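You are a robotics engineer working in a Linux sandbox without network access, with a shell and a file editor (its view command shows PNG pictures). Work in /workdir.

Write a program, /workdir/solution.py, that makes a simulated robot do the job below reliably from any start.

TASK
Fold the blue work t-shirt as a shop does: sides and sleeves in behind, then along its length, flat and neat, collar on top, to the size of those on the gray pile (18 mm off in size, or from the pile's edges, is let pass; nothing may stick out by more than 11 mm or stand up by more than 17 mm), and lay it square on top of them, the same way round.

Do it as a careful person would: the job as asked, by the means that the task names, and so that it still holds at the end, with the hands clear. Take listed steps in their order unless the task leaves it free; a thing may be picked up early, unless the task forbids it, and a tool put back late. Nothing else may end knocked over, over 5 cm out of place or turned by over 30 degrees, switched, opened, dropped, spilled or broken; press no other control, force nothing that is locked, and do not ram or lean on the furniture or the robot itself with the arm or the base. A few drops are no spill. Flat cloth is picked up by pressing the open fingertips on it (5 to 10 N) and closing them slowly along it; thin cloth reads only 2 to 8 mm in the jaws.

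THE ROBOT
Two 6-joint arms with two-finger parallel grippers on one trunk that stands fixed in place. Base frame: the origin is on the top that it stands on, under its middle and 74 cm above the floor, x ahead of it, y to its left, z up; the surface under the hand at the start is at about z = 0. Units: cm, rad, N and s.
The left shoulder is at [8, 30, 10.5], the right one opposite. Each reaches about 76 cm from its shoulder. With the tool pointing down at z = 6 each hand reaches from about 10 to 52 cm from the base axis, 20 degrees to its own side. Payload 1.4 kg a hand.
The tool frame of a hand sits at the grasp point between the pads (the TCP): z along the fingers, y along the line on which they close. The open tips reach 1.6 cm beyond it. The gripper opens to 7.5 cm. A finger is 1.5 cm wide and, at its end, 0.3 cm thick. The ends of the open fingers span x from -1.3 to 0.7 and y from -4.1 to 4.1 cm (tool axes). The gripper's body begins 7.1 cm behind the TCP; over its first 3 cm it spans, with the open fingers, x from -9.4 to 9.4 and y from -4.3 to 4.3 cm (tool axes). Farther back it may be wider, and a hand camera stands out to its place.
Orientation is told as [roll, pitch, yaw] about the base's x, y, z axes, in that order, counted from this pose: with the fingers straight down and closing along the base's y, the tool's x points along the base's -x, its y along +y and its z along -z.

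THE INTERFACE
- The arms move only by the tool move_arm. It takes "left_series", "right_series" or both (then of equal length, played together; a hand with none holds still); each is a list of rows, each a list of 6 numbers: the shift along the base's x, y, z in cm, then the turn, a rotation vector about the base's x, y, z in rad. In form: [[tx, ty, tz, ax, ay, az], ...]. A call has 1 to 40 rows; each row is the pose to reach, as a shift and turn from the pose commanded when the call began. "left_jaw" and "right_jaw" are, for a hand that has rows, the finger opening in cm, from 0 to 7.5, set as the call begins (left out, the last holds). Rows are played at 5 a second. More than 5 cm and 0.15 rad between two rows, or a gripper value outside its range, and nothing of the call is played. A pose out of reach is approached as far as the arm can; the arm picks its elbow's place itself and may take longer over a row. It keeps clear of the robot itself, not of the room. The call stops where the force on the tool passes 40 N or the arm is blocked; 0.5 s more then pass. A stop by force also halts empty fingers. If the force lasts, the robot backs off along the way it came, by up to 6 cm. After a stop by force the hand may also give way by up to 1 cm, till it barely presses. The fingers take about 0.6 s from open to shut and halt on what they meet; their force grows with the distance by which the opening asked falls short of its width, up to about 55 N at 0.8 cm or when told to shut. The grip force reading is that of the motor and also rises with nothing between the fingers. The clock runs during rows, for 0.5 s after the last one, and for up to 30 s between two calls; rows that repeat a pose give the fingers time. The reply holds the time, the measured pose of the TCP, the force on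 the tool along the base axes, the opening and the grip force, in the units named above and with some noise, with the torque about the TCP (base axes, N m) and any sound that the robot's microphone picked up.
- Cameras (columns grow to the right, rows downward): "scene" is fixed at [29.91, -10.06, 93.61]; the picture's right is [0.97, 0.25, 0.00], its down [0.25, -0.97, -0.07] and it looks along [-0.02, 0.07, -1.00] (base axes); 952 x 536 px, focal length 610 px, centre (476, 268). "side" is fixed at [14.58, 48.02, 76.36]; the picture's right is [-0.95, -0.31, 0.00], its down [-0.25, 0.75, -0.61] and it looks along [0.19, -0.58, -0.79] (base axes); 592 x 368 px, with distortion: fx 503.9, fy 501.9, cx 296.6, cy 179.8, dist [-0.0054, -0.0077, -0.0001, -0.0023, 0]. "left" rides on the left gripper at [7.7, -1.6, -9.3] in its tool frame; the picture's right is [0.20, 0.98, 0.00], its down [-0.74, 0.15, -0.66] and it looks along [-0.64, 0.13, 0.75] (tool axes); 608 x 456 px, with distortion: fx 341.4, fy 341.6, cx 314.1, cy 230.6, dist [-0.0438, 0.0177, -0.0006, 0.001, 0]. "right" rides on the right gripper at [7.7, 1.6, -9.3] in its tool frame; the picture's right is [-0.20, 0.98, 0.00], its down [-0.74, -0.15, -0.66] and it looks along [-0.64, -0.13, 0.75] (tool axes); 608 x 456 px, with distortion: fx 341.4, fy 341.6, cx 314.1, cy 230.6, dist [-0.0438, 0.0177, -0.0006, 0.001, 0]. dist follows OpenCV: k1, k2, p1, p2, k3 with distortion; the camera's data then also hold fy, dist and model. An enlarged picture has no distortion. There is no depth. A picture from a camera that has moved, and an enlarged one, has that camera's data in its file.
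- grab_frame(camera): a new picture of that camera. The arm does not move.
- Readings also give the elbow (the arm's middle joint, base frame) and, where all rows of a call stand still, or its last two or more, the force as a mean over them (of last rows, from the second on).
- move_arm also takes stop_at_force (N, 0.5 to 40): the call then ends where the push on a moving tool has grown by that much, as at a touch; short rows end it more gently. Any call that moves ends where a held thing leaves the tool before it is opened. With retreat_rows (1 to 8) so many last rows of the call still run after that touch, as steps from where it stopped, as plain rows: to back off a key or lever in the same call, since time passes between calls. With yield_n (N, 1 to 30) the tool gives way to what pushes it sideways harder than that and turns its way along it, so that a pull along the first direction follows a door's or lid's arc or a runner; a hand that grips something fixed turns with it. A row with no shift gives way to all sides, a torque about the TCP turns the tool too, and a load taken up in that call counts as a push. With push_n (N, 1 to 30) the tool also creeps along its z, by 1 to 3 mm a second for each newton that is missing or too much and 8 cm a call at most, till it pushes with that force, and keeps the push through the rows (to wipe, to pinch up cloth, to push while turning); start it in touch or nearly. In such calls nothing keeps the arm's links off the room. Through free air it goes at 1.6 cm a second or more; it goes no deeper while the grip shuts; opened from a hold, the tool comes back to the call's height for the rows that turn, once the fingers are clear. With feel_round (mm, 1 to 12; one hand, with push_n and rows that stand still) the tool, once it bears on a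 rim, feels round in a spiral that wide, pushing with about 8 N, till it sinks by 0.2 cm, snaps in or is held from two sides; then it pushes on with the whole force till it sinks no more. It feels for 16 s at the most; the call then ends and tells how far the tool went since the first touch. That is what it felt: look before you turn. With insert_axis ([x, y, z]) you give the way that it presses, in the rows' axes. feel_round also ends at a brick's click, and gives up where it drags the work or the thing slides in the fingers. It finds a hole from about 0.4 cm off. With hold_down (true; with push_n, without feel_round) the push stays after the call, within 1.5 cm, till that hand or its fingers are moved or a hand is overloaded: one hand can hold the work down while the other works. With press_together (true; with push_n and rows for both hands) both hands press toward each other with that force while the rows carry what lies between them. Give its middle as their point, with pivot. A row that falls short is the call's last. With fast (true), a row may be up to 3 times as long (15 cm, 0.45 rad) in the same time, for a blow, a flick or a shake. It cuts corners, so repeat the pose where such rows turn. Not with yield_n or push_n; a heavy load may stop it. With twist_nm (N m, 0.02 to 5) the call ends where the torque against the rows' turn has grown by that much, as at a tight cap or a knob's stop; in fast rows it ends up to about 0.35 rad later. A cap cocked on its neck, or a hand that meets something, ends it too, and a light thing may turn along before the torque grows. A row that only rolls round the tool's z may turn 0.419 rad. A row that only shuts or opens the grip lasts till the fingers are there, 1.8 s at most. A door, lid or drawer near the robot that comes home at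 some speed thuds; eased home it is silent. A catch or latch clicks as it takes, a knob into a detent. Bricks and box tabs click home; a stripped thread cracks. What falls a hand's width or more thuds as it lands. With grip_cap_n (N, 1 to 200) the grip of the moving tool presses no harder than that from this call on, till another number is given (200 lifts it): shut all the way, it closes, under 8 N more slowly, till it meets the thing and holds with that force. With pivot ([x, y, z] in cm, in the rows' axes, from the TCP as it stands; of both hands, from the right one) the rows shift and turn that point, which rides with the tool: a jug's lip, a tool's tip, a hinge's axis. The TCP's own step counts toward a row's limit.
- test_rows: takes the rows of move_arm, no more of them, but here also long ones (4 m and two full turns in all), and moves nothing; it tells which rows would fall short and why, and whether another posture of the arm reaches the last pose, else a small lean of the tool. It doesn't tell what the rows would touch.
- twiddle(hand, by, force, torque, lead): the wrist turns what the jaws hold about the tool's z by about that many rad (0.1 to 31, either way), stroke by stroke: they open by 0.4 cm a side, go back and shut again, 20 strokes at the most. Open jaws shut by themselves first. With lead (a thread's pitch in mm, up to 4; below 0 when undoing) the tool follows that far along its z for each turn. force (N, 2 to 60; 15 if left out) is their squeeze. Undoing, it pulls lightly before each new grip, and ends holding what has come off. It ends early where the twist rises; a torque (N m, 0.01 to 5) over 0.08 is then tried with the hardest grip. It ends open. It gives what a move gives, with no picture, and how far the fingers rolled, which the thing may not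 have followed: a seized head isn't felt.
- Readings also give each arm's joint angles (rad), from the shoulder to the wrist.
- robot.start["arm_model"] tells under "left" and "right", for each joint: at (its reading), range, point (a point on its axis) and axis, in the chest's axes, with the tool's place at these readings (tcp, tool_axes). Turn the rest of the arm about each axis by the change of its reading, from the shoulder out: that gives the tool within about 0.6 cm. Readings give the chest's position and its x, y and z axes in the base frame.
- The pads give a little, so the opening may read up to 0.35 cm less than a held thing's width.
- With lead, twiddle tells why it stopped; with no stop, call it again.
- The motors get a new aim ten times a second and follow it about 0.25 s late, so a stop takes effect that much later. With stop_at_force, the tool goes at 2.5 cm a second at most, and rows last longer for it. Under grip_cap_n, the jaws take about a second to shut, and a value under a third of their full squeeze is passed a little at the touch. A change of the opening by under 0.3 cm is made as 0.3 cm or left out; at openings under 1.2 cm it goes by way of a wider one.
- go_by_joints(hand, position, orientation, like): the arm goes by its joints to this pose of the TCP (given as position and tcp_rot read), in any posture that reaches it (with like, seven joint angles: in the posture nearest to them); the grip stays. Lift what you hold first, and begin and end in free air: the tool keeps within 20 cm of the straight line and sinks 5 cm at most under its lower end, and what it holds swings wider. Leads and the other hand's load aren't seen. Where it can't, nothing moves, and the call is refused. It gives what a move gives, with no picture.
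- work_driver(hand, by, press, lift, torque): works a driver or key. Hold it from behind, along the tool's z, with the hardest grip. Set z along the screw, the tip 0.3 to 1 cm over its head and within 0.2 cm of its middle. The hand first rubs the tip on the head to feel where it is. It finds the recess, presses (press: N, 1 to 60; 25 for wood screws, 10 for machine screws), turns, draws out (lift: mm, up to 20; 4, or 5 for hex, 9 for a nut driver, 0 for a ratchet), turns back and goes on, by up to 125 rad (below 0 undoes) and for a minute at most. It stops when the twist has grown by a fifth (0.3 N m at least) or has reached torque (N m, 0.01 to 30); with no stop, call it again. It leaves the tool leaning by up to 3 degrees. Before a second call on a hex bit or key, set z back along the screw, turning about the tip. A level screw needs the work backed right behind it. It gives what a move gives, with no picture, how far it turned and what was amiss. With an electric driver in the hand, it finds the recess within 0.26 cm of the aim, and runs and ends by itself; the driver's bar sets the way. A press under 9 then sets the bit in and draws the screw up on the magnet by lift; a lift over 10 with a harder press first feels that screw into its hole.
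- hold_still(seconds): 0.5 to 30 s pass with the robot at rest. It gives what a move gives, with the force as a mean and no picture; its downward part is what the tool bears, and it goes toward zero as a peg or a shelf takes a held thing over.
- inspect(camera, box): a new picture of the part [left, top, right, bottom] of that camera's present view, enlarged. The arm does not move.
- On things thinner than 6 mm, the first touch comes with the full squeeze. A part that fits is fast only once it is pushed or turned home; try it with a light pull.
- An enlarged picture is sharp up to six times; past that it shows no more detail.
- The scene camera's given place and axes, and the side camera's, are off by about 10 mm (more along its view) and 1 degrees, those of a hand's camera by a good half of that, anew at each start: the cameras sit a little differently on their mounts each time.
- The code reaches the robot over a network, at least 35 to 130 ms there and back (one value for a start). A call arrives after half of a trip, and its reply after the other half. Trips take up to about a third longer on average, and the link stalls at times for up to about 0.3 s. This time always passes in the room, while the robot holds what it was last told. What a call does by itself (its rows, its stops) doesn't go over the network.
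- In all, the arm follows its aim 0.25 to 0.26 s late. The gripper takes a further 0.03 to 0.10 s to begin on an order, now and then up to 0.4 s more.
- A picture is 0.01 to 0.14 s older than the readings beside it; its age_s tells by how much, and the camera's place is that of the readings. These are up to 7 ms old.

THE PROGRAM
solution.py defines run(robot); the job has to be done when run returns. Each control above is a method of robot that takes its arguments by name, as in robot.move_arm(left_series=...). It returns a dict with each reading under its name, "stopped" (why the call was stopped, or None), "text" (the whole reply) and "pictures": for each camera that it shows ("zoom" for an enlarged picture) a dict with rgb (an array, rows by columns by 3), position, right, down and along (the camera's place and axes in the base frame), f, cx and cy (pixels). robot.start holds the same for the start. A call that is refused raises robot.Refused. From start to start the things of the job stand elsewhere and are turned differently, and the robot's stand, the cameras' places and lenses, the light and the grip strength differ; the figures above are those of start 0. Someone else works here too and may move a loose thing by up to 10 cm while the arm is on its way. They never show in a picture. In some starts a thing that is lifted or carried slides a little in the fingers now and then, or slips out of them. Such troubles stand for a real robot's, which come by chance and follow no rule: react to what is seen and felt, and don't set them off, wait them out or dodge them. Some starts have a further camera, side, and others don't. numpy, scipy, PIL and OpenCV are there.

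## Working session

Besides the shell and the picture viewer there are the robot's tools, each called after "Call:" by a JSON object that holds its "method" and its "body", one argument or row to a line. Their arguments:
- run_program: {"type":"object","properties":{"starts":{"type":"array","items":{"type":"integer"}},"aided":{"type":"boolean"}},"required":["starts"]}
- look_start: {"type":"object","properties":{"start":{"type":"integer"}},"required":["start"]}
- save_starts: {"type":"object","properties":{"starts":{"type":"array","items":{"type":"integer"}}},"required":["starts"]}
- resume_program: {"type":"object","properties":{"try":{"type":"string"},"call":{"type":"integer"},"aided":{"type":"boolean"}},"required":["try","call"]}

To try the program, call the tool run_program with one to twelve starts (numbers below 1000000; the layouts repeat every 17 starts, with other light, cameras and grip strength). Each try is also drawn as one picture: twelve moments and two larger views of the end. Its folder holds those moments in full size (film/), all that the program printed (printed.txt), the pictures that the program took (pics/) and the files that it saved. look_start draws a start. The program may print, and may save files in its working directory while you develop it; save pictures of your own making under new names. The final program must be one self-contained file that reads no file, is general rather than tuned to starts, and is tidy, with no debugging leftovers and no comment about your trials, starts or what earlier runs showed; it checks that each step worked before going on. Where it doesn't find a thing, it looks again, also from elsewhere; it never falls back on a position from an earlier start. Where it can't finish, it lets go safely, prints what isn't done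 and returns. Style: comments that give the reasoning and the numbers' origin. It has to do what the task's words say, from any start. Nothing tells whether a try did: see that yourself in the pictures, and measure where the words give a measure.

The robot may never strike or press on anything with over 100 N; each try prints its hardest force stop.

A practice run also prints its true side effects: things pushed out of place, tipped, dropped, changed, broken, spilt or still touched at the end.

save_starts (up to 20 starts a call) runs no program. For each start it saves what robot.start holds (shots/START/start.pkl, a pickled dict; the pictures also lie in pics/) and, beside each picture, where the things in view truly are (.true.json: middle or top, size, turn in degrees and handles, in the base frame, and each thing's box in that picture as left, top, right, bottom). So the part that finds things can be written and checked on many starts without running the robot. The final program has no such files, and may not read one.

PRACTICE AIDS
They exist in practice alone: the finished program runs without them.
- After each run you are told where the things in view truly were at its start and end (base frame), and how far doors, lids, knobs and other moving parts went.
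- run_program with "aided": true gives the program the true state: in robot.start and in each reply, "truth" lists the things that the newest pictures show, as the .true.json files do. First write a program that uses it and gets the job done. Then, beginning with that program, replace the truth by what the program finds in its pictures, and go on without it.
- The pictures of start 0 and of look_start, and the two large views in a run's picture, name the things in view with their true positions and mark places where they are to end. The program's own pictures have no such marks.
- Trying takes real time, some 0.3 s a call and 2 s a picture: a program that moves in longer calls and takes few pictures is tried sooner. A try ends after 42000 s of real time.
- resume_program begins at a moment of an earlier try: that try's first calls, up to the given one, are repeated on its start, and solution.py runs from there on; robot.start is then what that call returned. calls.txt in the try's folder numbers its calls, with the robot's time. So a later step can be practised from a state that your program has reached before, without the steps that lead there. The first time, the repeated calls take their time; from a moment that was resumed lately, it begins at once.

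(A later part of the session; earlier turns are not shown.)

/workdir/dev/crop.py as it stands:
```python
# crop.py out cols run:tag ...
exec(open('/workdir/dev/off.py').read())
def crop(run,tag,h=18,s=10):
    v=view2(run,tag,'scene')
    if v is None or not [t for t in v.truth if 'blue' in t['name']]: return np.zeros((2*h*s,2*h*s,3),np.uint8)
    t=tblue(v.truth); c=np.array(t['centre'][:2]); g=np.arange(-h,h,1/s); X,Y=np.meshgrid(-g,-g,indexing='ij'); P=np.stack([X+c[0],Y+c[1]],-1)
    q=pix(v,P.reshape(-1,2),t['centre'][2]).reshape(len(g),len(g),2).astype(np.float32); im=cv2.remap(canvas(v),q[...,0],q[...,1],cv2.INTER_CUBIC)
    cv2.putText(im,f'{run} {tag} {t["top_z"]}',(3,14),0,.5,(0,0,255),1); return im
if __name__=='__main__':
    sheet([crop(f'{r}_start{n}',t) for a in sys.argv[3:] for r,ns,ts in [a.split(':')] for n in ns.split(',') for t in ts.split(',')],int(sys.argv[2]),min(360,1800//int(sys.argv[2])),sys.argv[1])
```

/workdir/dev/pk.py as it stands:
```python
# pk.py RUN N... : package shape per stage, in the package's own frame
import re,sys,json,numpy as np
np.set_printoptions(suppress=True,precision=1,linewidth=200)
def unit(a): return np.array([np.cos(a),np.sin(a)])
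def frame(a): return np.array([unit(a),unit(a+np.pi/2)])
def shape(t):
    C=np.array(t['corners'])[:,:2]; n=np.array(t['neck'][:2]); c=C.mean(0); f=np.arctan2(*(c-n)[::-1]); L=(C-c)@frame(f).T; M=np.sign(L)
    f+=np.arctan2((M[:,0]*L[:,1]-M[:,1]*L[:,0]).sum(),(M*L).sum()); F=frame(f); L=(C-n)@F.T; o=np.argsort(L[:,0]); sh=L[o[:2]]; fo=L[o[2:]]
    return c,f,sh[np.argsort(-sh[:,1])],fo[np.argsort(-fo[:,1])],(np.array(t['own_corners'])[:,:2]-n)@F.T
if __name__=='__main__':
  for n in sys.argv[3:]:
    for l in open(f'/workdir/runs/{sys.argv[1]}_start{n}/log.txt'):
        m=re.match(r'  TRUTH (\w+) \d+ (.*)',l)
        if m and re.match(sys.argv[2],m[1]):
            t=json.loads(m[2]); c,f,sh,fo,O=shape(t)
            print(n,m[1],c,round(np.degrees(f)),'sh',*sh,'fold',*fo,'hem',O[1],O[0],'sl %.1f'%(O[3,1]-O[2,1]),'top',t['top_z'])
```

Call:
{"method": "run_program", "body": {
  "starts": [0,1,3,4,5,6,7,8,9,10,14,15],
  "aided": true
}}

```text
start 0: the program ran to its end; ended at 214 s after 137 calls; force stops 0; side effects: none; picture: runs/024_start0/film.png
truly, at the start (base frame, cm): blue work t-shirt middle [35.4, -9.2, 0.2], its own corners (two of the hem, then the upper outer ends) [[45.9, 20.8, 0.2], [10.8, 10.8, 0.3], [12.5, -28.9, 0.3], [65.3, -13.8, 0.3]], the middle of its top edge [41.6, -30.7, 0.2], 100% lying open; folded gray t-shirt middle [43.9, 37.5, 3.1], turned 80.0 degrees; folded gray t-shirt middle [43.0, 37.9, 1.0], turned 78.0 degrees; white wash tub middle [7.0, -56.0, 3.5], turned 90.0 degrees
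truly, at the end (base frame, cm): blue work t-shirt middle [43.0, 37.9, 5.1], its own corners (two of the hem, then the upper outer ends) [[30.6, 37.7, 1.7], [34.1, 41.8, 5.1], [38.2, 38.6, 6.1], [31.2, 26.1, 0.1]], the middle of its top edge [35.2, 45.2, 5.7], 30% lying open; white wash tub middle [7.0, -56.0, 3.5], turned 90.0 degrees; folded gray t-shirt middle [43.9, 37.5, 3.1], turned 80.0 degrees; folded gray t-shirt middle [43.0, 37.9, 1.0], turned 78.0 degrees
Not done: laying it square on the pile (the shirt is on the pile, but measures 27.6 by 25.2 cm).

start 1: the program ran to its end; ended at 228 s after 137 calls; force stops 0; side effects: none; picture: runs/024_start1/film.png
truly, at the start (base frame, cm): blue work t-shirt middle [33.9, -8.8, 0.2], its own corners (two of the hem, then the upper outer ends) [[42.9, 21.7, 0.2], [8.3, 10.0, 0.3], [11.9, -29.5, 0.3], [63.9, -12.0, 0.3]], the middle of its top edge [41.0, -30.0, 0.2], 100% lying open; folded gray t-shirt middle [43.7, 41.5, 3.1], turned 109.0 degrees; folded gray t-shirt middle [42.8, 40.2, 1.0], turned 106.0 degrees; white wash tub middle [7.0, -56.0, 3.5], turned 90.0 degrees
truly, at the end (base frame, cm): blue work t-shirt middle [43.5, 41.5, 5.6], its own corners (two of the hem, then the upper outer ends) [[32.5, 34.4, 5.1], [31.7, 40.6, 5.0], [37.7, 37.8, 6.3], [38.2, 44.6, 5.1]], the middle of its top edge [32.3, 41.2, 5.4], 24% lying open; white wash tub middle [7.0, -56.0, 3.5], turned 90.0 degrees; folded gray t-shirt middle [43.7, 41.5, 3.1], turned 109.0 degrees; folded gray t-shirt middle [42.8, 40.2, 1.0], turned 106.0 degrees
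Not done: laying it square on the pile (the shirt is on the pile, but measures 24.2 by 19.4 cm).

start 3: the program ran to its end; ended at 220 s after 137 calls; force stops 0; side effects: none; picture: runs/024_start3/film.png
truly, at the start (base frame, cm): blue work t-shirt middle [34.2, -31.6, 0.2], its own corners (two of the hem, then the upper outer ends) [[46.8, -2.5, 0.2], [11.1, -9.9, 0.3], [9.9, -49.6, 0.3], [63.6, -38.4, 0.3]], the middle of its top edge [38.7, -53.5, 0.2], 100% lying open; folded gray t-shirt middle [42.9, 24.5, 3.1], turned 76.0 degrees; folded gray t-shirt middle [42.0, 24.6, 1.0], turned 73.0 degrees
truly, at the end (base frame, cm): blue work t-shirt middle [45.5, 25.0, 5.3], its own corners (two of the hem, then the upper outer ends) [[32.5, 25.0, 4.8], [36.1, 30.8, 5.1], [38.3, 23.8, 6.2], [42.8, 31.7, 5.0]], the middle of its top edge [34.8, 30.1, 5.3], 26% lying open; white wash tub middle [7.0, -76.0, 3.5], turned 90.0 degrees; folded gray t-shirt middle [42.9, 24.4, 3.1], turned 76.0 degrees
Not done: laying it square on the pile (the shirt is on the pile, but not square with it).

start 4: the program ran to its end; ended at 205 s after 137 calls; force stops 0; side effects: none; picture: runs/024_start4/film.png
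truly, at the start (base frame, cm): blue work t-shirt middle [36.7, -12.1, 0.2], its own corners (two of the hem, then the upper outer ends) [[48.0, 17.6, 0.2], [12.6, 8.6, 0.3], [13.3, -31.1, 0.3], [66.4, -17.6, 0.3]], the middle of its top edge [42.3, -33.8, 0.2], 100% lying open; folded gray t-shirt middle [45.8, 37.7, 3.1], turned 83.0 degrees; folded gray t-shirt middle [44.9, 38.1, 1.0], turned 80.0 degrees; white wash tub middle [7.0, -56.0, 3.5], turned 90.0 degrees
truly, at the end (base frame, cm): blue work t-shirt middle [48.1, 38.1, 5.4], its own corners (two of the hem, then the upper outer ends) [[36.9, 38.8, 5.1], [36.1, 43.2, 5.3], [41.0, 36.2, 5.9], [44.7, 42.6, 5.1]], the middle of its top edge [37.4, 41.3, 5.4], 26% lying open; white wash tub middle [7.0, -56.0, 3.5], turned 90.0 degrees; folded gray t-shirt middle [45.8, 37.7, 3.1], turned 83.0 degrees; folded gray t-shirt middle [44.9, 38.1, 1.0], turned 80.0 degrees
Not done: laying it square on the pile (the shirt is on the pile, but not square with it).

start 5: the program ran to its end; ended at 220 s after 137 calls; force stops 0; side effects: none; picture: runs/024_start5/film.png
truly, at the start (base frame, cm): blue work t-shirt middle [35.9, -9.4, 0.2], its own corners (two of the hem, then the upper outer ends) [[46.1, 20.7, 0.2], [11.1, 10.5, 0.3], [13.0, -29.2, 0.2], [65.7, -13.9, 0.3]], the middle of its top edge [42.1, -30.9, 0.2], 100% lying open; folded gray t-shirt middle [41.1, 38.7, 3.1], turned 102.0 degrees; folded gray t-shirt middle [40.0, 37.4, 1.0], turned 99.0 degrees; white wash tub middle [7.0, -56.0, 3.5], turned 90.0 degrees
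truly, at the end (base frame, cm): blue work t-shirt middle [41.2, 39.0, 5.6], its own corners (two of the hem, then the upper outer ends) [[35.4, 29.0, 4.3], [29.7, 43.9, 5.5], [34.4, 33.8, 5.7], [34.4, 41.7, 5.0]], the middle of its top edge [29.7, 38.8, 4.3], 27% lying open; white wash tub middle [7.0, -56.0, 3.5], turned 90.0 degrees; folded gray t-shirt middle [41.1, 38.7, 3.1], turned 102.0 degrees; folded gray t-shirt middle [40.0, 37.4, 1.0], turned 99.0 degrees
Not done: laying it square on the pile (the shirt is on the pile, but measures 24.2 by 19.7 cm).

start 6: the program ran to its end; ended at 207 s after 137 calls; force stops 0; side effects: none; picture: runs/024_start6/film.png
truly, at the start (base frame, cm): blue work t-shirt middle [36.0, -31.0, 0.2], its own corners (two of the hem, then the upper outer ends) [[50.5, -2.8, 0.2], [14.4, -7.8, 0.3], [10.6, -47.3, 0.3], [64.9, -39.8, 0.3]], the middle of its top edge [39.1, -53.2, 0.2], 100% lying open; folded gray t-shirt middle [37.7, 22.2, 3.1], turned 69.0 degrees; folded gray t-shirt middle [36.7, 21.9, 1.0], turned 66.0 degrees
truly, at the end (base frame, cm): blue work t-shirt middle [37.9, 21.8, 5.4], its own corners (two of the hem, then the upper outer ends) [[37.5, 13.8, 4.3], [31.9, 26.5, 4.9], [30.8, 23.9, 5.0], [22.8, 15.3, 0.1]], the middle of its top edge [30.0, 27.5, 4.3], 28% lying open; white wash tub middle [7.0, -76.0, 3.5], turned 90.0 degrees; folded gray t-shirt middle [37.7, 22.2, 3.1], turned 69.0 degrees; folded gray t-shirt middle [36.7, 21.9, 1.0], turned 66.0 degrees
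Not done: laying it square on the pile (the shirt is on the pile, but measures 26.6 by 26.8 cm).

start 7: the program ran to its end; ended at 228 s after 137 calls; force stops 0; side effects: none; picture: runs/024_start7/film.png
truly, at the start (base frame, cm): blue work t-shirt middle [38.9, -11.7, 0.2], its own corners (two of the hem, then the upper outer ends) [[53.2, 16.7, 0.2], [17.1, 11.3, 0.3], [13.6, -28.2, 0.3], [67.9, -20.2, 0.3]], the middle of its top edge [42.2, -33.9, 0.2], 100% lying open; folded gray t-shirt middle [44.1, 41.0, 3.1], turned 109.0 degrees; folded gray t-shirt middle [43.2, 39.7, 1.0], turned 106.0 degrees; white wash tub middle [7.0, -56.0, 3.5], turned 90.0 degrees
truly, at the end (base frame, cm): blue work t-shirt middle [46.6, 42.6, 5.3], its own corners (two of the hem, then the upper outer ends) [[35.7, 35.4, 4.8], [34.4, 40.7, 5.1], [42.9, 36.2, 5.6], [39.3, 43.6, 5.1]], the middle of its top edge [36.2, 37.8, 5.2], 26% lying open; white wash tub middle [7.0, -56.0, 3.5], turned 90.0 degrees; folded gray t-shirt middle [44.1, 41.0, 3.1], turned 109.0 degrees; folded gray t-shirt middle [43.2, 39.7, 1.0], turned 106.0 degrees
Not done: laying it square on the pile (the shirt is on the pile, but not square with it).

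start 8: the program ran to its end; ended at 221 s after 137 calls; force stops 0; side effects: none; picture: runs/024_start8/film.png
truly, at the start (base frame, cm): blue work t-shirt middle [36.9, -7.3, 0.2], its own corners (two of the hem, then the upper outer ends) [[50.5, 21.4, 0.2], [14.5, 15.2, 0.3], [11.9, -24.4, 0.3], [66.0, -15.2, 0.3]], the middle of its top edge [40.6, -29.4, 0.2], 100% lying open; folded gray t-shirt middle [44.6, 41.4, 3.1], turned 118.0 degrees; folded gray t-shirt middle [44.0, 40.6, 1.0], turned 116.0 degrees; white wash tub middle [7.0, -56.0, 3.5], turned 90.0 degrees
truly, at the end (base frame, cm): blue work t-shirt middle [43.0, 40.8, 5.5], its own corners (two of the hem, then the upper outer ends) [[33.9, 32.5, 4.0], [33.7, 38.8, 4.3], [31.1, 39.5, 4.0], [41.0, 25.1, 0.5]], the middle of its top edge [33.3, 40.2, 5.6], 28% lying open; white wash tub middle [7.0, -56.0, 3.5], turned 90.0 degrees; folded gray t-shirt middle [44.6, 41.4, 3.1], turned 118.0 degrees; folded gray t-shirt middle [44.0, 40.6, 1.0], turned 116.0 degrees
Not done: laying it square on the pile (the shirt is on the pile, but measures 26.0 by 25.1 cm).

start 9: the program ran to its end; ended at 206 s after 137 calls; force stops 0; side effects: none; picture: runs/024_start9/film.png
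truly, at the start (base frame, cm): blue work t-shirt middle [34.9, -9.5, 0.2], its own corners (two of the hem, then the upper outer ends) [[44.6, 20.8, 0.2], [9.7, 9.9, 0.3], [12.4, -29.7, 0.3], [64.8, -13.4, 0.3]], the middle of its top edge [41.5, -30.9, 0.2], 100% lying open; folded gray t-shirt middle [39.1, 40.1, 3.1], turned 84.0 degrees; folded gray t-shirt middle [38.1, 40.4, 1.0], turned 81.0 degrees; white wash tub middle [7.0, -56.0, 3.5], turned 90.0 degrees
truly, at the end (base frame, cm): blue work t-shirt middle [39.5, 40.3, 5.2], its own corners (two of the hem, then the upper outer ends) [[38.2, 32.8, 4.3], [30.0, 46.5, 5.1], [33.7, 40.5, 6.5], [25.3, 33.7, 2.5]], the middle of its top edge [29.8, 46.3, 5.7], 30% lying open; white wash tub middle [7.0, -56.0, 3.5], turned 90.0 degrees; folded gray t-shirt middle [39.1, 40.1, 3.1], turned 84.0 degrees; folded gray t-shirt middle [38.1, 40.4, 1.0], turned 81.0 degrees
Not done: laying it square on the pile (the shirt is on the pile, but measures 26.5 by 23.3 cm).

start 10: the program ran to its end; ended at 212 s after 137 calls; force stops 0; side effects: none; picture: runs/024_start10/film.png
truly, at the start (base frame, cm): blue work t-shirt middle [37.6, -11.6, 0.2], its own corners (two of the hem, then the upper outer ends) [[50.2, 17.5, 0.2], [14.5, 10.2, 0.3], [13.3, -29.5, 0.3], [67.0, -18.5, 0.3]], the middle of its top edge [42.1, -33.5, 0.2], 100% lying open; folded gray t-shirt middle [36.2, 38.5, 3.1], turned 68.0 degrees; folded gray t-shirt middle [35.1, 38.1, 1.0], turned 65.0 degrees
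truly, at the end (base frame, cm): blue work t-shirt middle [38.2, 39.4, 5.4], its own corners (two of the hem, then the upper outer ends) [[26.6, 43.1, 4.8], [30.4, 47.0, 5.4], [29.6, 40.2, 5.4], [36.9, 45.2, 5.0]], the middle of its top edge [28.0, 44.6, 5.0], 25% lying open; white wash tub middle [7.0, -61.0, 3.5], turned 90.0 degrees; folded gray t-shirt middle [36.2, 38.5, 3.1], turned 68.0 degrees; folded gray t-shirt middle [35.2, 38.1, 1.0], turned 65.0 degrees
Not done: laying it square on the pile (the shirt is on the pile, but measures 25.4 by 19.7 cm).

start 14: the program ran to its end; ended at 215 s after 137 calls; force stops 0; side effects: none; picture: runs/024_start14/film.png
truly, at the start (base frame, cm): blue work t-shirt middle [34.1, -9.9, 0.2], its own corners (two of the hem, then the upper outer ends) [[43.1, 20.6, 0.2], [8.5, 8.9, 0.3], [12.1, -30.6, 0.3], [64.1, -13.1, 0.3]], the middle of its top edge [41.2, -31.1, 0.2], 100% lying open; folded gray t-shirt middle [46.9, 41.0, 3.1], turned 76.0 degrees; folded gray t-shirt middle [46.0, 41.2, 1.0], turned 74.0 degrees; white wash tub middle [7.0, -56.0, 3.5], turned 90.0 degrees
truly, at the end (base frame, cm): blue work t-shirt middle [47.0, 41.0, 5.3], its own corners (two of the hem, then the upper outer ends) [[35.4, 43.5, 5.5], [35.7, 46.8, 5.4], [38.3, 39.9, 5.3], [43.8, 47.6, 5.2]], the middle of its top edge [36.7, 44.2, 6.1], 26% lying open; white wash tub middle [7.0, -56.0, 3.5], turned 90.0 degrees; folded gray t-shirt middle [46.9, 41.0, 3.1], turned 76.0 degrees; folded gray t-shirt middle [46.0, 41.2, 1.0], turned 74.0 degrees
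Done: the folded shirt lies on the pile.

start 15: the program ran to its end; ended at 218 s after 137 calls; force stops 0; side effects: none; picture: runs/024_start15/film.png
truly, at the start (base frame, cm): blue work t-shirt middle [37.8, -10.6, 0.2], its own corners (two of the hem, then the upper outer ends) [[52.6, 17.5, 0.2], [16.4, 12.8, 0.3], [12.2, -26.7, 0.3], [66.7, -19.6, 0.3]], the middle of its top edge [40.7, -32.8, 0.2], 100% lying open; folded gray t-shirt middle [47.3, 43.0, 3.1], turned 85.0 degrees; folded gray t-shirt middle [46.4, 43.1, 1.0], turned 82.0 degrees; white wash tub middle [7.0, -56.0, 3.5], turned 90.0 degrees
truly, at the end (base frame, cm): blue work t-shirt middle [47.3, 43.2, 5.5], its own corners (two of the hem, then the upper outer ends) [[39.7, 36.4, 4.3], [39.2, 51.7, 5.6], [38.6, 43.9, 6.0], [34.4, 34.1, 3.0]], the middle of its top edge [37.9, 46.1, 6.3], 27% lying open; white wash tub middle [7.0, -56.0, 3.5], turned 90.0 degrees; folded gray t-shirt middle [47.4, 43.0, 3.1], turned 85.0 degrees; folded gray t-shirt middle [46.4, 43.1, 1.0], turned 82.0 degrees
Not done: laying it square on the pile (the shirt is on the pile, but measures 26.7 by 29.3 cm).
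```

```bash
cd /workdir; ls runs/024_start0/*_scene.jpg | sed 's/.*\///; s/_.*//' | tr '\n' ' '; python3 dev/crop.py /tmp/m.png 6 024:0,1,3,4,5,6:d01 024:0,1,3,4,5,6:z00 024:7,8,9,10,14,15:d01 024:7,8,9,10,14,15:z00; ls runs/024_start0/z*; python3 dev/pk.py 024 'g01|p01|d01|e01|z0' 0 1 3 4 5 6 7 8 9 10 14 15
```

```text
a01 a02 a03 b01 b02 b03 c01 c02 c03 c04 d01 d02 d03 d04 d05 d06 e01 e02 e03 e04 e05 e07 g01 g02 g03 g04 p01 p04 p05 p06 s01 s02 s03 z01 runs/024_start0/z01_scene.jpg
runs/024_start0/z01_scene.json
runs/024_start0/z01_side.jpg
runs/024_start0/z01_side.json
0 g01 [35.6 -2.1] 16 sh [ 1.3 11. ] [ 0.7 -9.2] fold [45.6  9.6] [47.  -8.7] hem [45.2  3.7] [46.8 -1. ] sl 8.8 top 2.2
0 p01 [35.8 -2. ] 15 sh [ 1.1 11. ] [  0.9 -10.1] fold [22.1  9.4] [22.6 -8.8] hem [1.7 5.1] [ 0.4 -3.5] sl 8.8 top 3.7
0 d01 [34.6  6.1] -17 sh [ 1.4 11. ] [  1.2 -10.1] fold [22.4  9.3] [23.  -8.9] hem [1.9 5.2] [ 0.5 -3.6] sl 8.6 top 3.6
0 e01 [44.3 38.1] -16 sh [2.4 6.7] [ -1.2 -19. ] fold [22.5  4.7] [18.8 -9.7] hem [-0.2 -3.5] [-2.5 -8.3] sl -13.8 top 9.0
0 z01 [42.2 37. ] -25 sh [1.6 7.2] [  2.3 -19.8] fold [21.7  8.2] [ 13.8 -13.6] hem [ 0.4 -3.5] [-1.  -8.7] sl -14.3 top 8.4
1 g01 [34.4 -1.9] 12 sh [ 1.1 10.1] [ 0.6 -9.9] fold [45.1  9.2] [ 46.7 -10.1] hem [46.4  3.5] [46.9 -2.2] sl 11.4 top 2.7
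1 p01 [35.  -1.5] 11 sh [ 0.6 10.2] [  1.1 -11.2] fold [22.   7.5] [22.6 -9.7] hem [-0.8  5. ] [ 0.4 -6.4] sl 6.7 top 4.1
1 d01 [35.2 10.1] 3 sh [ 0.7 10.2] [  1.2 -11.2] fold [22.2  7.6] [22.7 -9.6] hem [-0.8  5. ] [ 0.5 -6.3] sl 6.7 top 4.2
1 e01 [43.2 40.8] 19 sh [-0.4  4.5] [ -0.2 -11.8] fold [20.3  5. ] [ 20.5 -12.6] hem [-1.  -0.3] [-2.1 -5.8] sl 6.0 top 9.6
1 z01 [42.8 41.4] 16 sh [-0.7  5.4] [ -0.9 -10.8] fold [20.8  6.1] [ 21.3 -11.7] hem [-0.7 -0.4] [-1.7 -6.6] sl 6.4 top 8.3
3 g01 [34.6 -7.2] 12 sh [0.9 9.5] [ 0.7 -9.2] fold [44.7  8.4] [46.5 -9.6] hem [45.8  2.4] [46.5 -2. ] sl 7.3 top 2.4
3 p01 [34.7 -7.9] 13 sh [ 0.6 10.1] [  1.3 -10.3] fold [21.8  8.4] [21.9 -9.4] hem [2.2 5.4] [ 1.8 -7.6] sl 8.6 top 4.1
3 d01 [35.3 -6.8] -18 sh [ 1.3 10.6] [  1.8 -10.2] fold [21.9  8.6] [22.4 -9.3] hem [2.2 5.3] [ 2.  -7.7] sl 8.4 top 3.9
3 e01 [45.7 25.3] -23 sh [ 1.5 10.1] [  0.7 -11. ] fold [22.5  7.7] [23.2 -8.5] hem [0.9 0.9] [-0.1 -5.7] sl 8.7 top 7.9
3 z01 [45.7 25.2] -23 sh [ 1.4 10.4] [  0.7 -10.9] fold [22.5  7.9] [23.2 -8.4] hem [0.9 1.2] [-0.1 -5.6] sl 9.0 top 7.3
4 g01 [34.8 -1.4] 11 sh [1.  9.8] [  0.4 -10. ] fold [46.1  9.3] [46.8 -9.6] hem [46.6  2.7] [46.8 -1.6] sl 7.5 top 2.2
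4 p01 [34.6 -2. ] 11 sh [ 0.1 10.9] [ 0.3 -9.9] fold [21.5  9.3] [21.4 -8.5] hem [-1.3  6.2] [ 2.6 -1.7] sl 8.4 top 4.2
4 d01 [35.   5.8] -18 sh [ 0.5 10.8] [ 0.5 -9.8] fold [21.4  9.4] [21.7 -8.8] hem [-0.9  5.9] [ 2.3 -2.2] sl 8.0 top 4.2
4 e01 [48.3 38.5] -11 sh [1.1 9.7] [  0.7 -10.8] fold [22.   8.4] [22.4 -9.5] hem [-1.4  1.8] [ 0.2 -2.7] sl 6.7 top 9.1
4 z01 [48.4 38.5] -11 sh [0.9 9.7] [  0.4 -11. ] fold [21.7  8.3] [22.2 -9.6] hem [-1.6  1.6] [-0.  -2.5] sl 7.0 top 7.7
5 g01 [35.2 -1.3] 14 sh [1.2 9.8] [  0.6 -10.2] fold [45.7  9.5] [ 46.7 -10.5] hem [46.4  2.9] [46.7 -2.7] sl 10.7 top 2.3
5 p01 [35.6 -1.7] 13 sh [ 0.7 10.1] [  1.  -11.2] fold [22.1  7.2] [23.1 -9.7] hem [1.6 4.6] [ 2.7 -6.7] sl 7.9 top 4.5
5 d01 [34.4  7.6] 3 sh [ 0.7 10. ] [  1.3 -11.2] fold [22.   7.6] [ 22.7 -10.1] hem [1.5 4.5] [ 2.9 -6.8] sl 7.8 top 4.5
5 e01 [41.2 38.5] 11 sh [-0.5  7.1] [  0.9 -11. ] fold [21.6  5.8] [ 21.8 -11.3] hem [0.8 4.7] [ 3.  -9.5] sl 7.1 top 8.9
5 z01 [41.3 38.5] 10 sh [0.1 8.2] [  1.3 -12.1] fold [21.9  5.9] [ 22.2 -11.4] hem [0.9 5. ] [  3.9 -10.7] sl 7.8 top 8.0
6 g01 [34.9 -9.3] 16 sh [0.5 9. ] [  0.3 -10. ] fold [45.3  7.9] [46.3 -9.7] hem [45.5 -0.4] [45.8 -1.6] sl 7.2 top 2.5
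6 p01 [35.2 -9.7] 16 sh [ 0.4 10.5] [  1.  -10.3] fold [22.2  8.4] [22.3 -8.9] hem [3.4 3.9] [ 1.1 -6.2] sl 5.1 top 4.1
6 d01 [35.  -8.3] -10 sh [ 0.5 10.3] [  1.1 -10.4] fold [22.5  8.4] [22.5 -9. ] hem [3.5 3.9] [ 1.2 -6.2] sl 5.5 top 3.9
6 e01 [38.1 22.1] -27 sh [-0.6 10.9] [ -1.8 -13.5] fold [20.7  8.9] [17.2 -6.7] hem [2.5 0. ] [12.1 -7.8] sl -9.4 top 9.9
6 z01 [39. 22.] -25 sh [ 0.7 11.2] [ -0.9 -15.5] fold [22.1  6.9] [19.7 -7.2] hem [ 2.1 -0.1] [12.6 -9.2] sl -11.2 top 8.7
7 g01 [35.  -1.3] 14 sh [ 1.5 10.1] [ 0.2 -9.1] fold [45.7  9.8] [46.6 -8.4] hem [45.8  2.5] [46.9 -0.5] sl 10.9 top 2.8
7 p01 [35.4 -1.5] 13 sh [ 1.8 11.1] [  1.3 -10.4] fold [23.2  9.1] [23.1 -7.7] hem [1.1 7. ] [-0.  -4.2] sl 8.5 top 3.6
7 d01 [35.5 10. ] 5 sh [ 1.7 10.9] [  1.2 -10.5] fold [23.3  9. ] [23.1 -7.8] hem [1.  6.9] [ 0.  -4.2] sl 8.5 top 3.5
7 e01 [47.2 42.1] 24 sh [0.5 9.6] [  1.4 -10.6] fold [22.9  7.7] [22.3 -9. ] hem [-0.4  3.3] [-1.5 -1.9] sl 8.2 top 7.6
7 z01 [47.4 42.5] 22 sh [ 1.2 10.8] [  1.8 -10.7] fold [22.9  8.5] [22.5 -8.4] hem [-0.6  3.4] [-1.4 -2. ] sl 8.2 top 7.5
8 g01 [35.9 -1.4] 16 sh [0.6 8.8] [ 0.5 -9.5] fold [45.8  9.4] [ 46.4 -10.7] hem [46.3  2.7] [46.6 -3.9] sl 2.4 top 3.1
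8 p01 [36.5 -1.9] 16 sh [ 0.3 10.3] [  1.2 -11.3] fold [22.5  8.5] [21.8 -9.7] hem [3.2 5.5] [ 1.3 -5.4] sl 1.1 top 4.4
8 d01 [34.7  9.3] 6 sh [ 0.5 10.2] [  1.5 -11.2] fold [22.7  8.3] [22.  -9.5] hem [3.4 5.6] [ 1.5 -5.3] sl 0.9 top 4.3
8 e01 [44.  41.2] 35 sh [-0.4  6.4] [ -2.3 -15.8] fold [20.3  2.3] [ 20.7 -10.2] hem [-0.2 -0.7] [-3.7 -5.5] sl -15.4 top 9.7
8 z01 [43.6 41. ] 30 sh [-0.8  7.6] [ -1.1 -17. ] fold [20.1  3.5] [ 19.2 -11.9] hem [-0.3 -1.4] [-3.3 -7. ] sl -17.4 top 8.4
9 g01 [35.5 -1.9] 15 sh [ 0.8 10. ] [  0.9 -10.1] fold [45.4  9.6] [ 46.4 -10.8] hem [46.1  2.9] [47.  -3.4] sl 8.0 top 2.4
9 p01 [36.1 -2. ] 15 sh [ 1.1 11.3] [  1.5 -12.2] fold [21.8  8.7] [21.7 -9.8] hem [1.3 7.6] [-0.  -8.4] sl 5.9 top 3.8
9 d01 [34.7  8.5] -16 sh [ 1.2 11.2] [  1.6 -12.1] fold [21.9  8.6] [21.8 -9.8] hem [1.4 7.7] [ 0.1 -8.4] sl 5.7 top 3.8
9 e01 [41.  40.5] -11 sh [3.  8.7] [  1.2 -18.1] fold [24.1  5. ] [20.9 -9.4] hem [0.3 0.3] [ 11.  -11.4] sl -8.4 top 8.6
9 z01 [39.8 39.7] -8 sh [-0.4  5.9] [ -0.1 -18.4] fold [24.2  3.6] [ 19.4 -11.5] hem [0.2 0.2] [ 10.3 -12.2] sl -7.9 top 7.8
10 g01 [35.6 -1.3] 17 sh [ 2.  10.9] [ 0.  -8.2] fold [44.1 11.2] [46.1 -8.5] hem [45.   4.2] [46.6 -1.8] sl 9.6 top 2.5
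10 p01 [36.4 -2. ] 14 sh [ 1.2 12.1] [ 1.2 -8.9] fold [23.  10.2] [22.9 -7. ] hem [3.2 6.8] [ 0.5 -2.6] sl 8.2 top 3.6
10 d01 [34.6  6.9] -16 sh [ 1.  12.1] [ 1.3 -8.8] fold [23.2 10.2] [23. -7.] hem [3. 7.] [ 0.5 -2.6] sl 8.4 top 3.4
10 e01 [38.3 38.8] -30 sh [ 1.  10.1] [ 1.3 -8.4] fold [22.7  9.2] [23.3 -8.3] hem [1.1 3.5] [-0.2 -1.5] sl 7.7 top 8.4
10 z01 [38.4 38.8] -30 sh [0.8 9.8] [ 1.3 -9.1] fold [22.6  8.7] [22.9 -8.8] hem [0.9 3.3] [-0.5 -2. ] sl 8.0 top 8.2
14 g01 [35.9 -1.8] 15 sh [1.3 9.4] [  0.4 -10. ] fold [44.4  8.5] [ 46.4 -10.2] hem [45.3  2.1] [46.4 -2.1] sl 11.8 top 2.4
14 p01 [36.4 -3. ] 16 sh [ 0.6 10.3] [  1.7 -10.1] fold [22.4  8.4] [22.1 -8.8] hem [1.4 6.2] [-0.3 -2.2] sl 9.7 top 3.7
14 d01 [35.3  8.7] -17 sh [ 0.7 10.3] [  1.8 -10. ] fold [22.6  8.3] [22.3 -8.8] hem [1.4 6.3] [-0.3 -2.2] sl 9.6 top 3.6
14 e01 [46.6 40.7] -14 sh [-0.2  8.8] [-0.3 -9.7] fold [21.1  7.6] [22.3 -9.7] hem [-1.5  2.5] [-0.8 -0.7] sl 8.8 top 8.1
14 z01 [47.5 41.2] -18 sh [ 1.3 11.6] [ 0.2 -9.9] fold [20.4  8.8] [22.7 -8.4] hem [-1.8  2.2] [-1.  -1.1] sl 9.0 top 7.6
15 g01 [35.4 -1.1] 13 sh [0.6 9.4] [ 0.5 -9.9] fold [45.8  8.6] [46.7 -9.9] hem [46.2  1.5] [46.7 -2.2] sl 5.7 top 2.8
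15 p01 [36.4 -1.4] 13 sh [ 0.9 11. ] [  1.4 -11.3] fold [22.9  8.5] [22.9 -9.2] hem [3.4 3.6] [ 3.  -2.1] sl 5.0 top 4.2
15 d01 [34.8 11.1] -15 sh [ 1.1 10.8] [  1.6 -11.4] fold [23.1  8.2] [22.9 -9. ] hem [3.4 3.6] [ 3.  -2.3] sl 5.1 top 4.3
15 e01 [48.5 42.3] -2 sh [1.4 9.2] [  0.1 -14.7] fold [22.6  5.8] [20.3 -7.6] hem [1.4 6. ] [ 2.6 -8. ] sl -8.7 top 10.4
15 z01 [47.8 43.7] -9 sh [-0.1  9.6] [ -1.5 -12.4] fold [21.6  7.3] [20.4 -7.6] hem [0.4 5.7] [ 3.4 -9.3] sl -10.4 top 9.0
```

```bash
cd /workdir; python3 dev/crop.py /tmp/m.png 6 024:0,1,3,4,5,6:d01 024:0,1,3,4,5,6:z01 024:7,8,9,10,14,15:d01 024:7,8,9,10,14,15:z01
```

```text
(no output)
```

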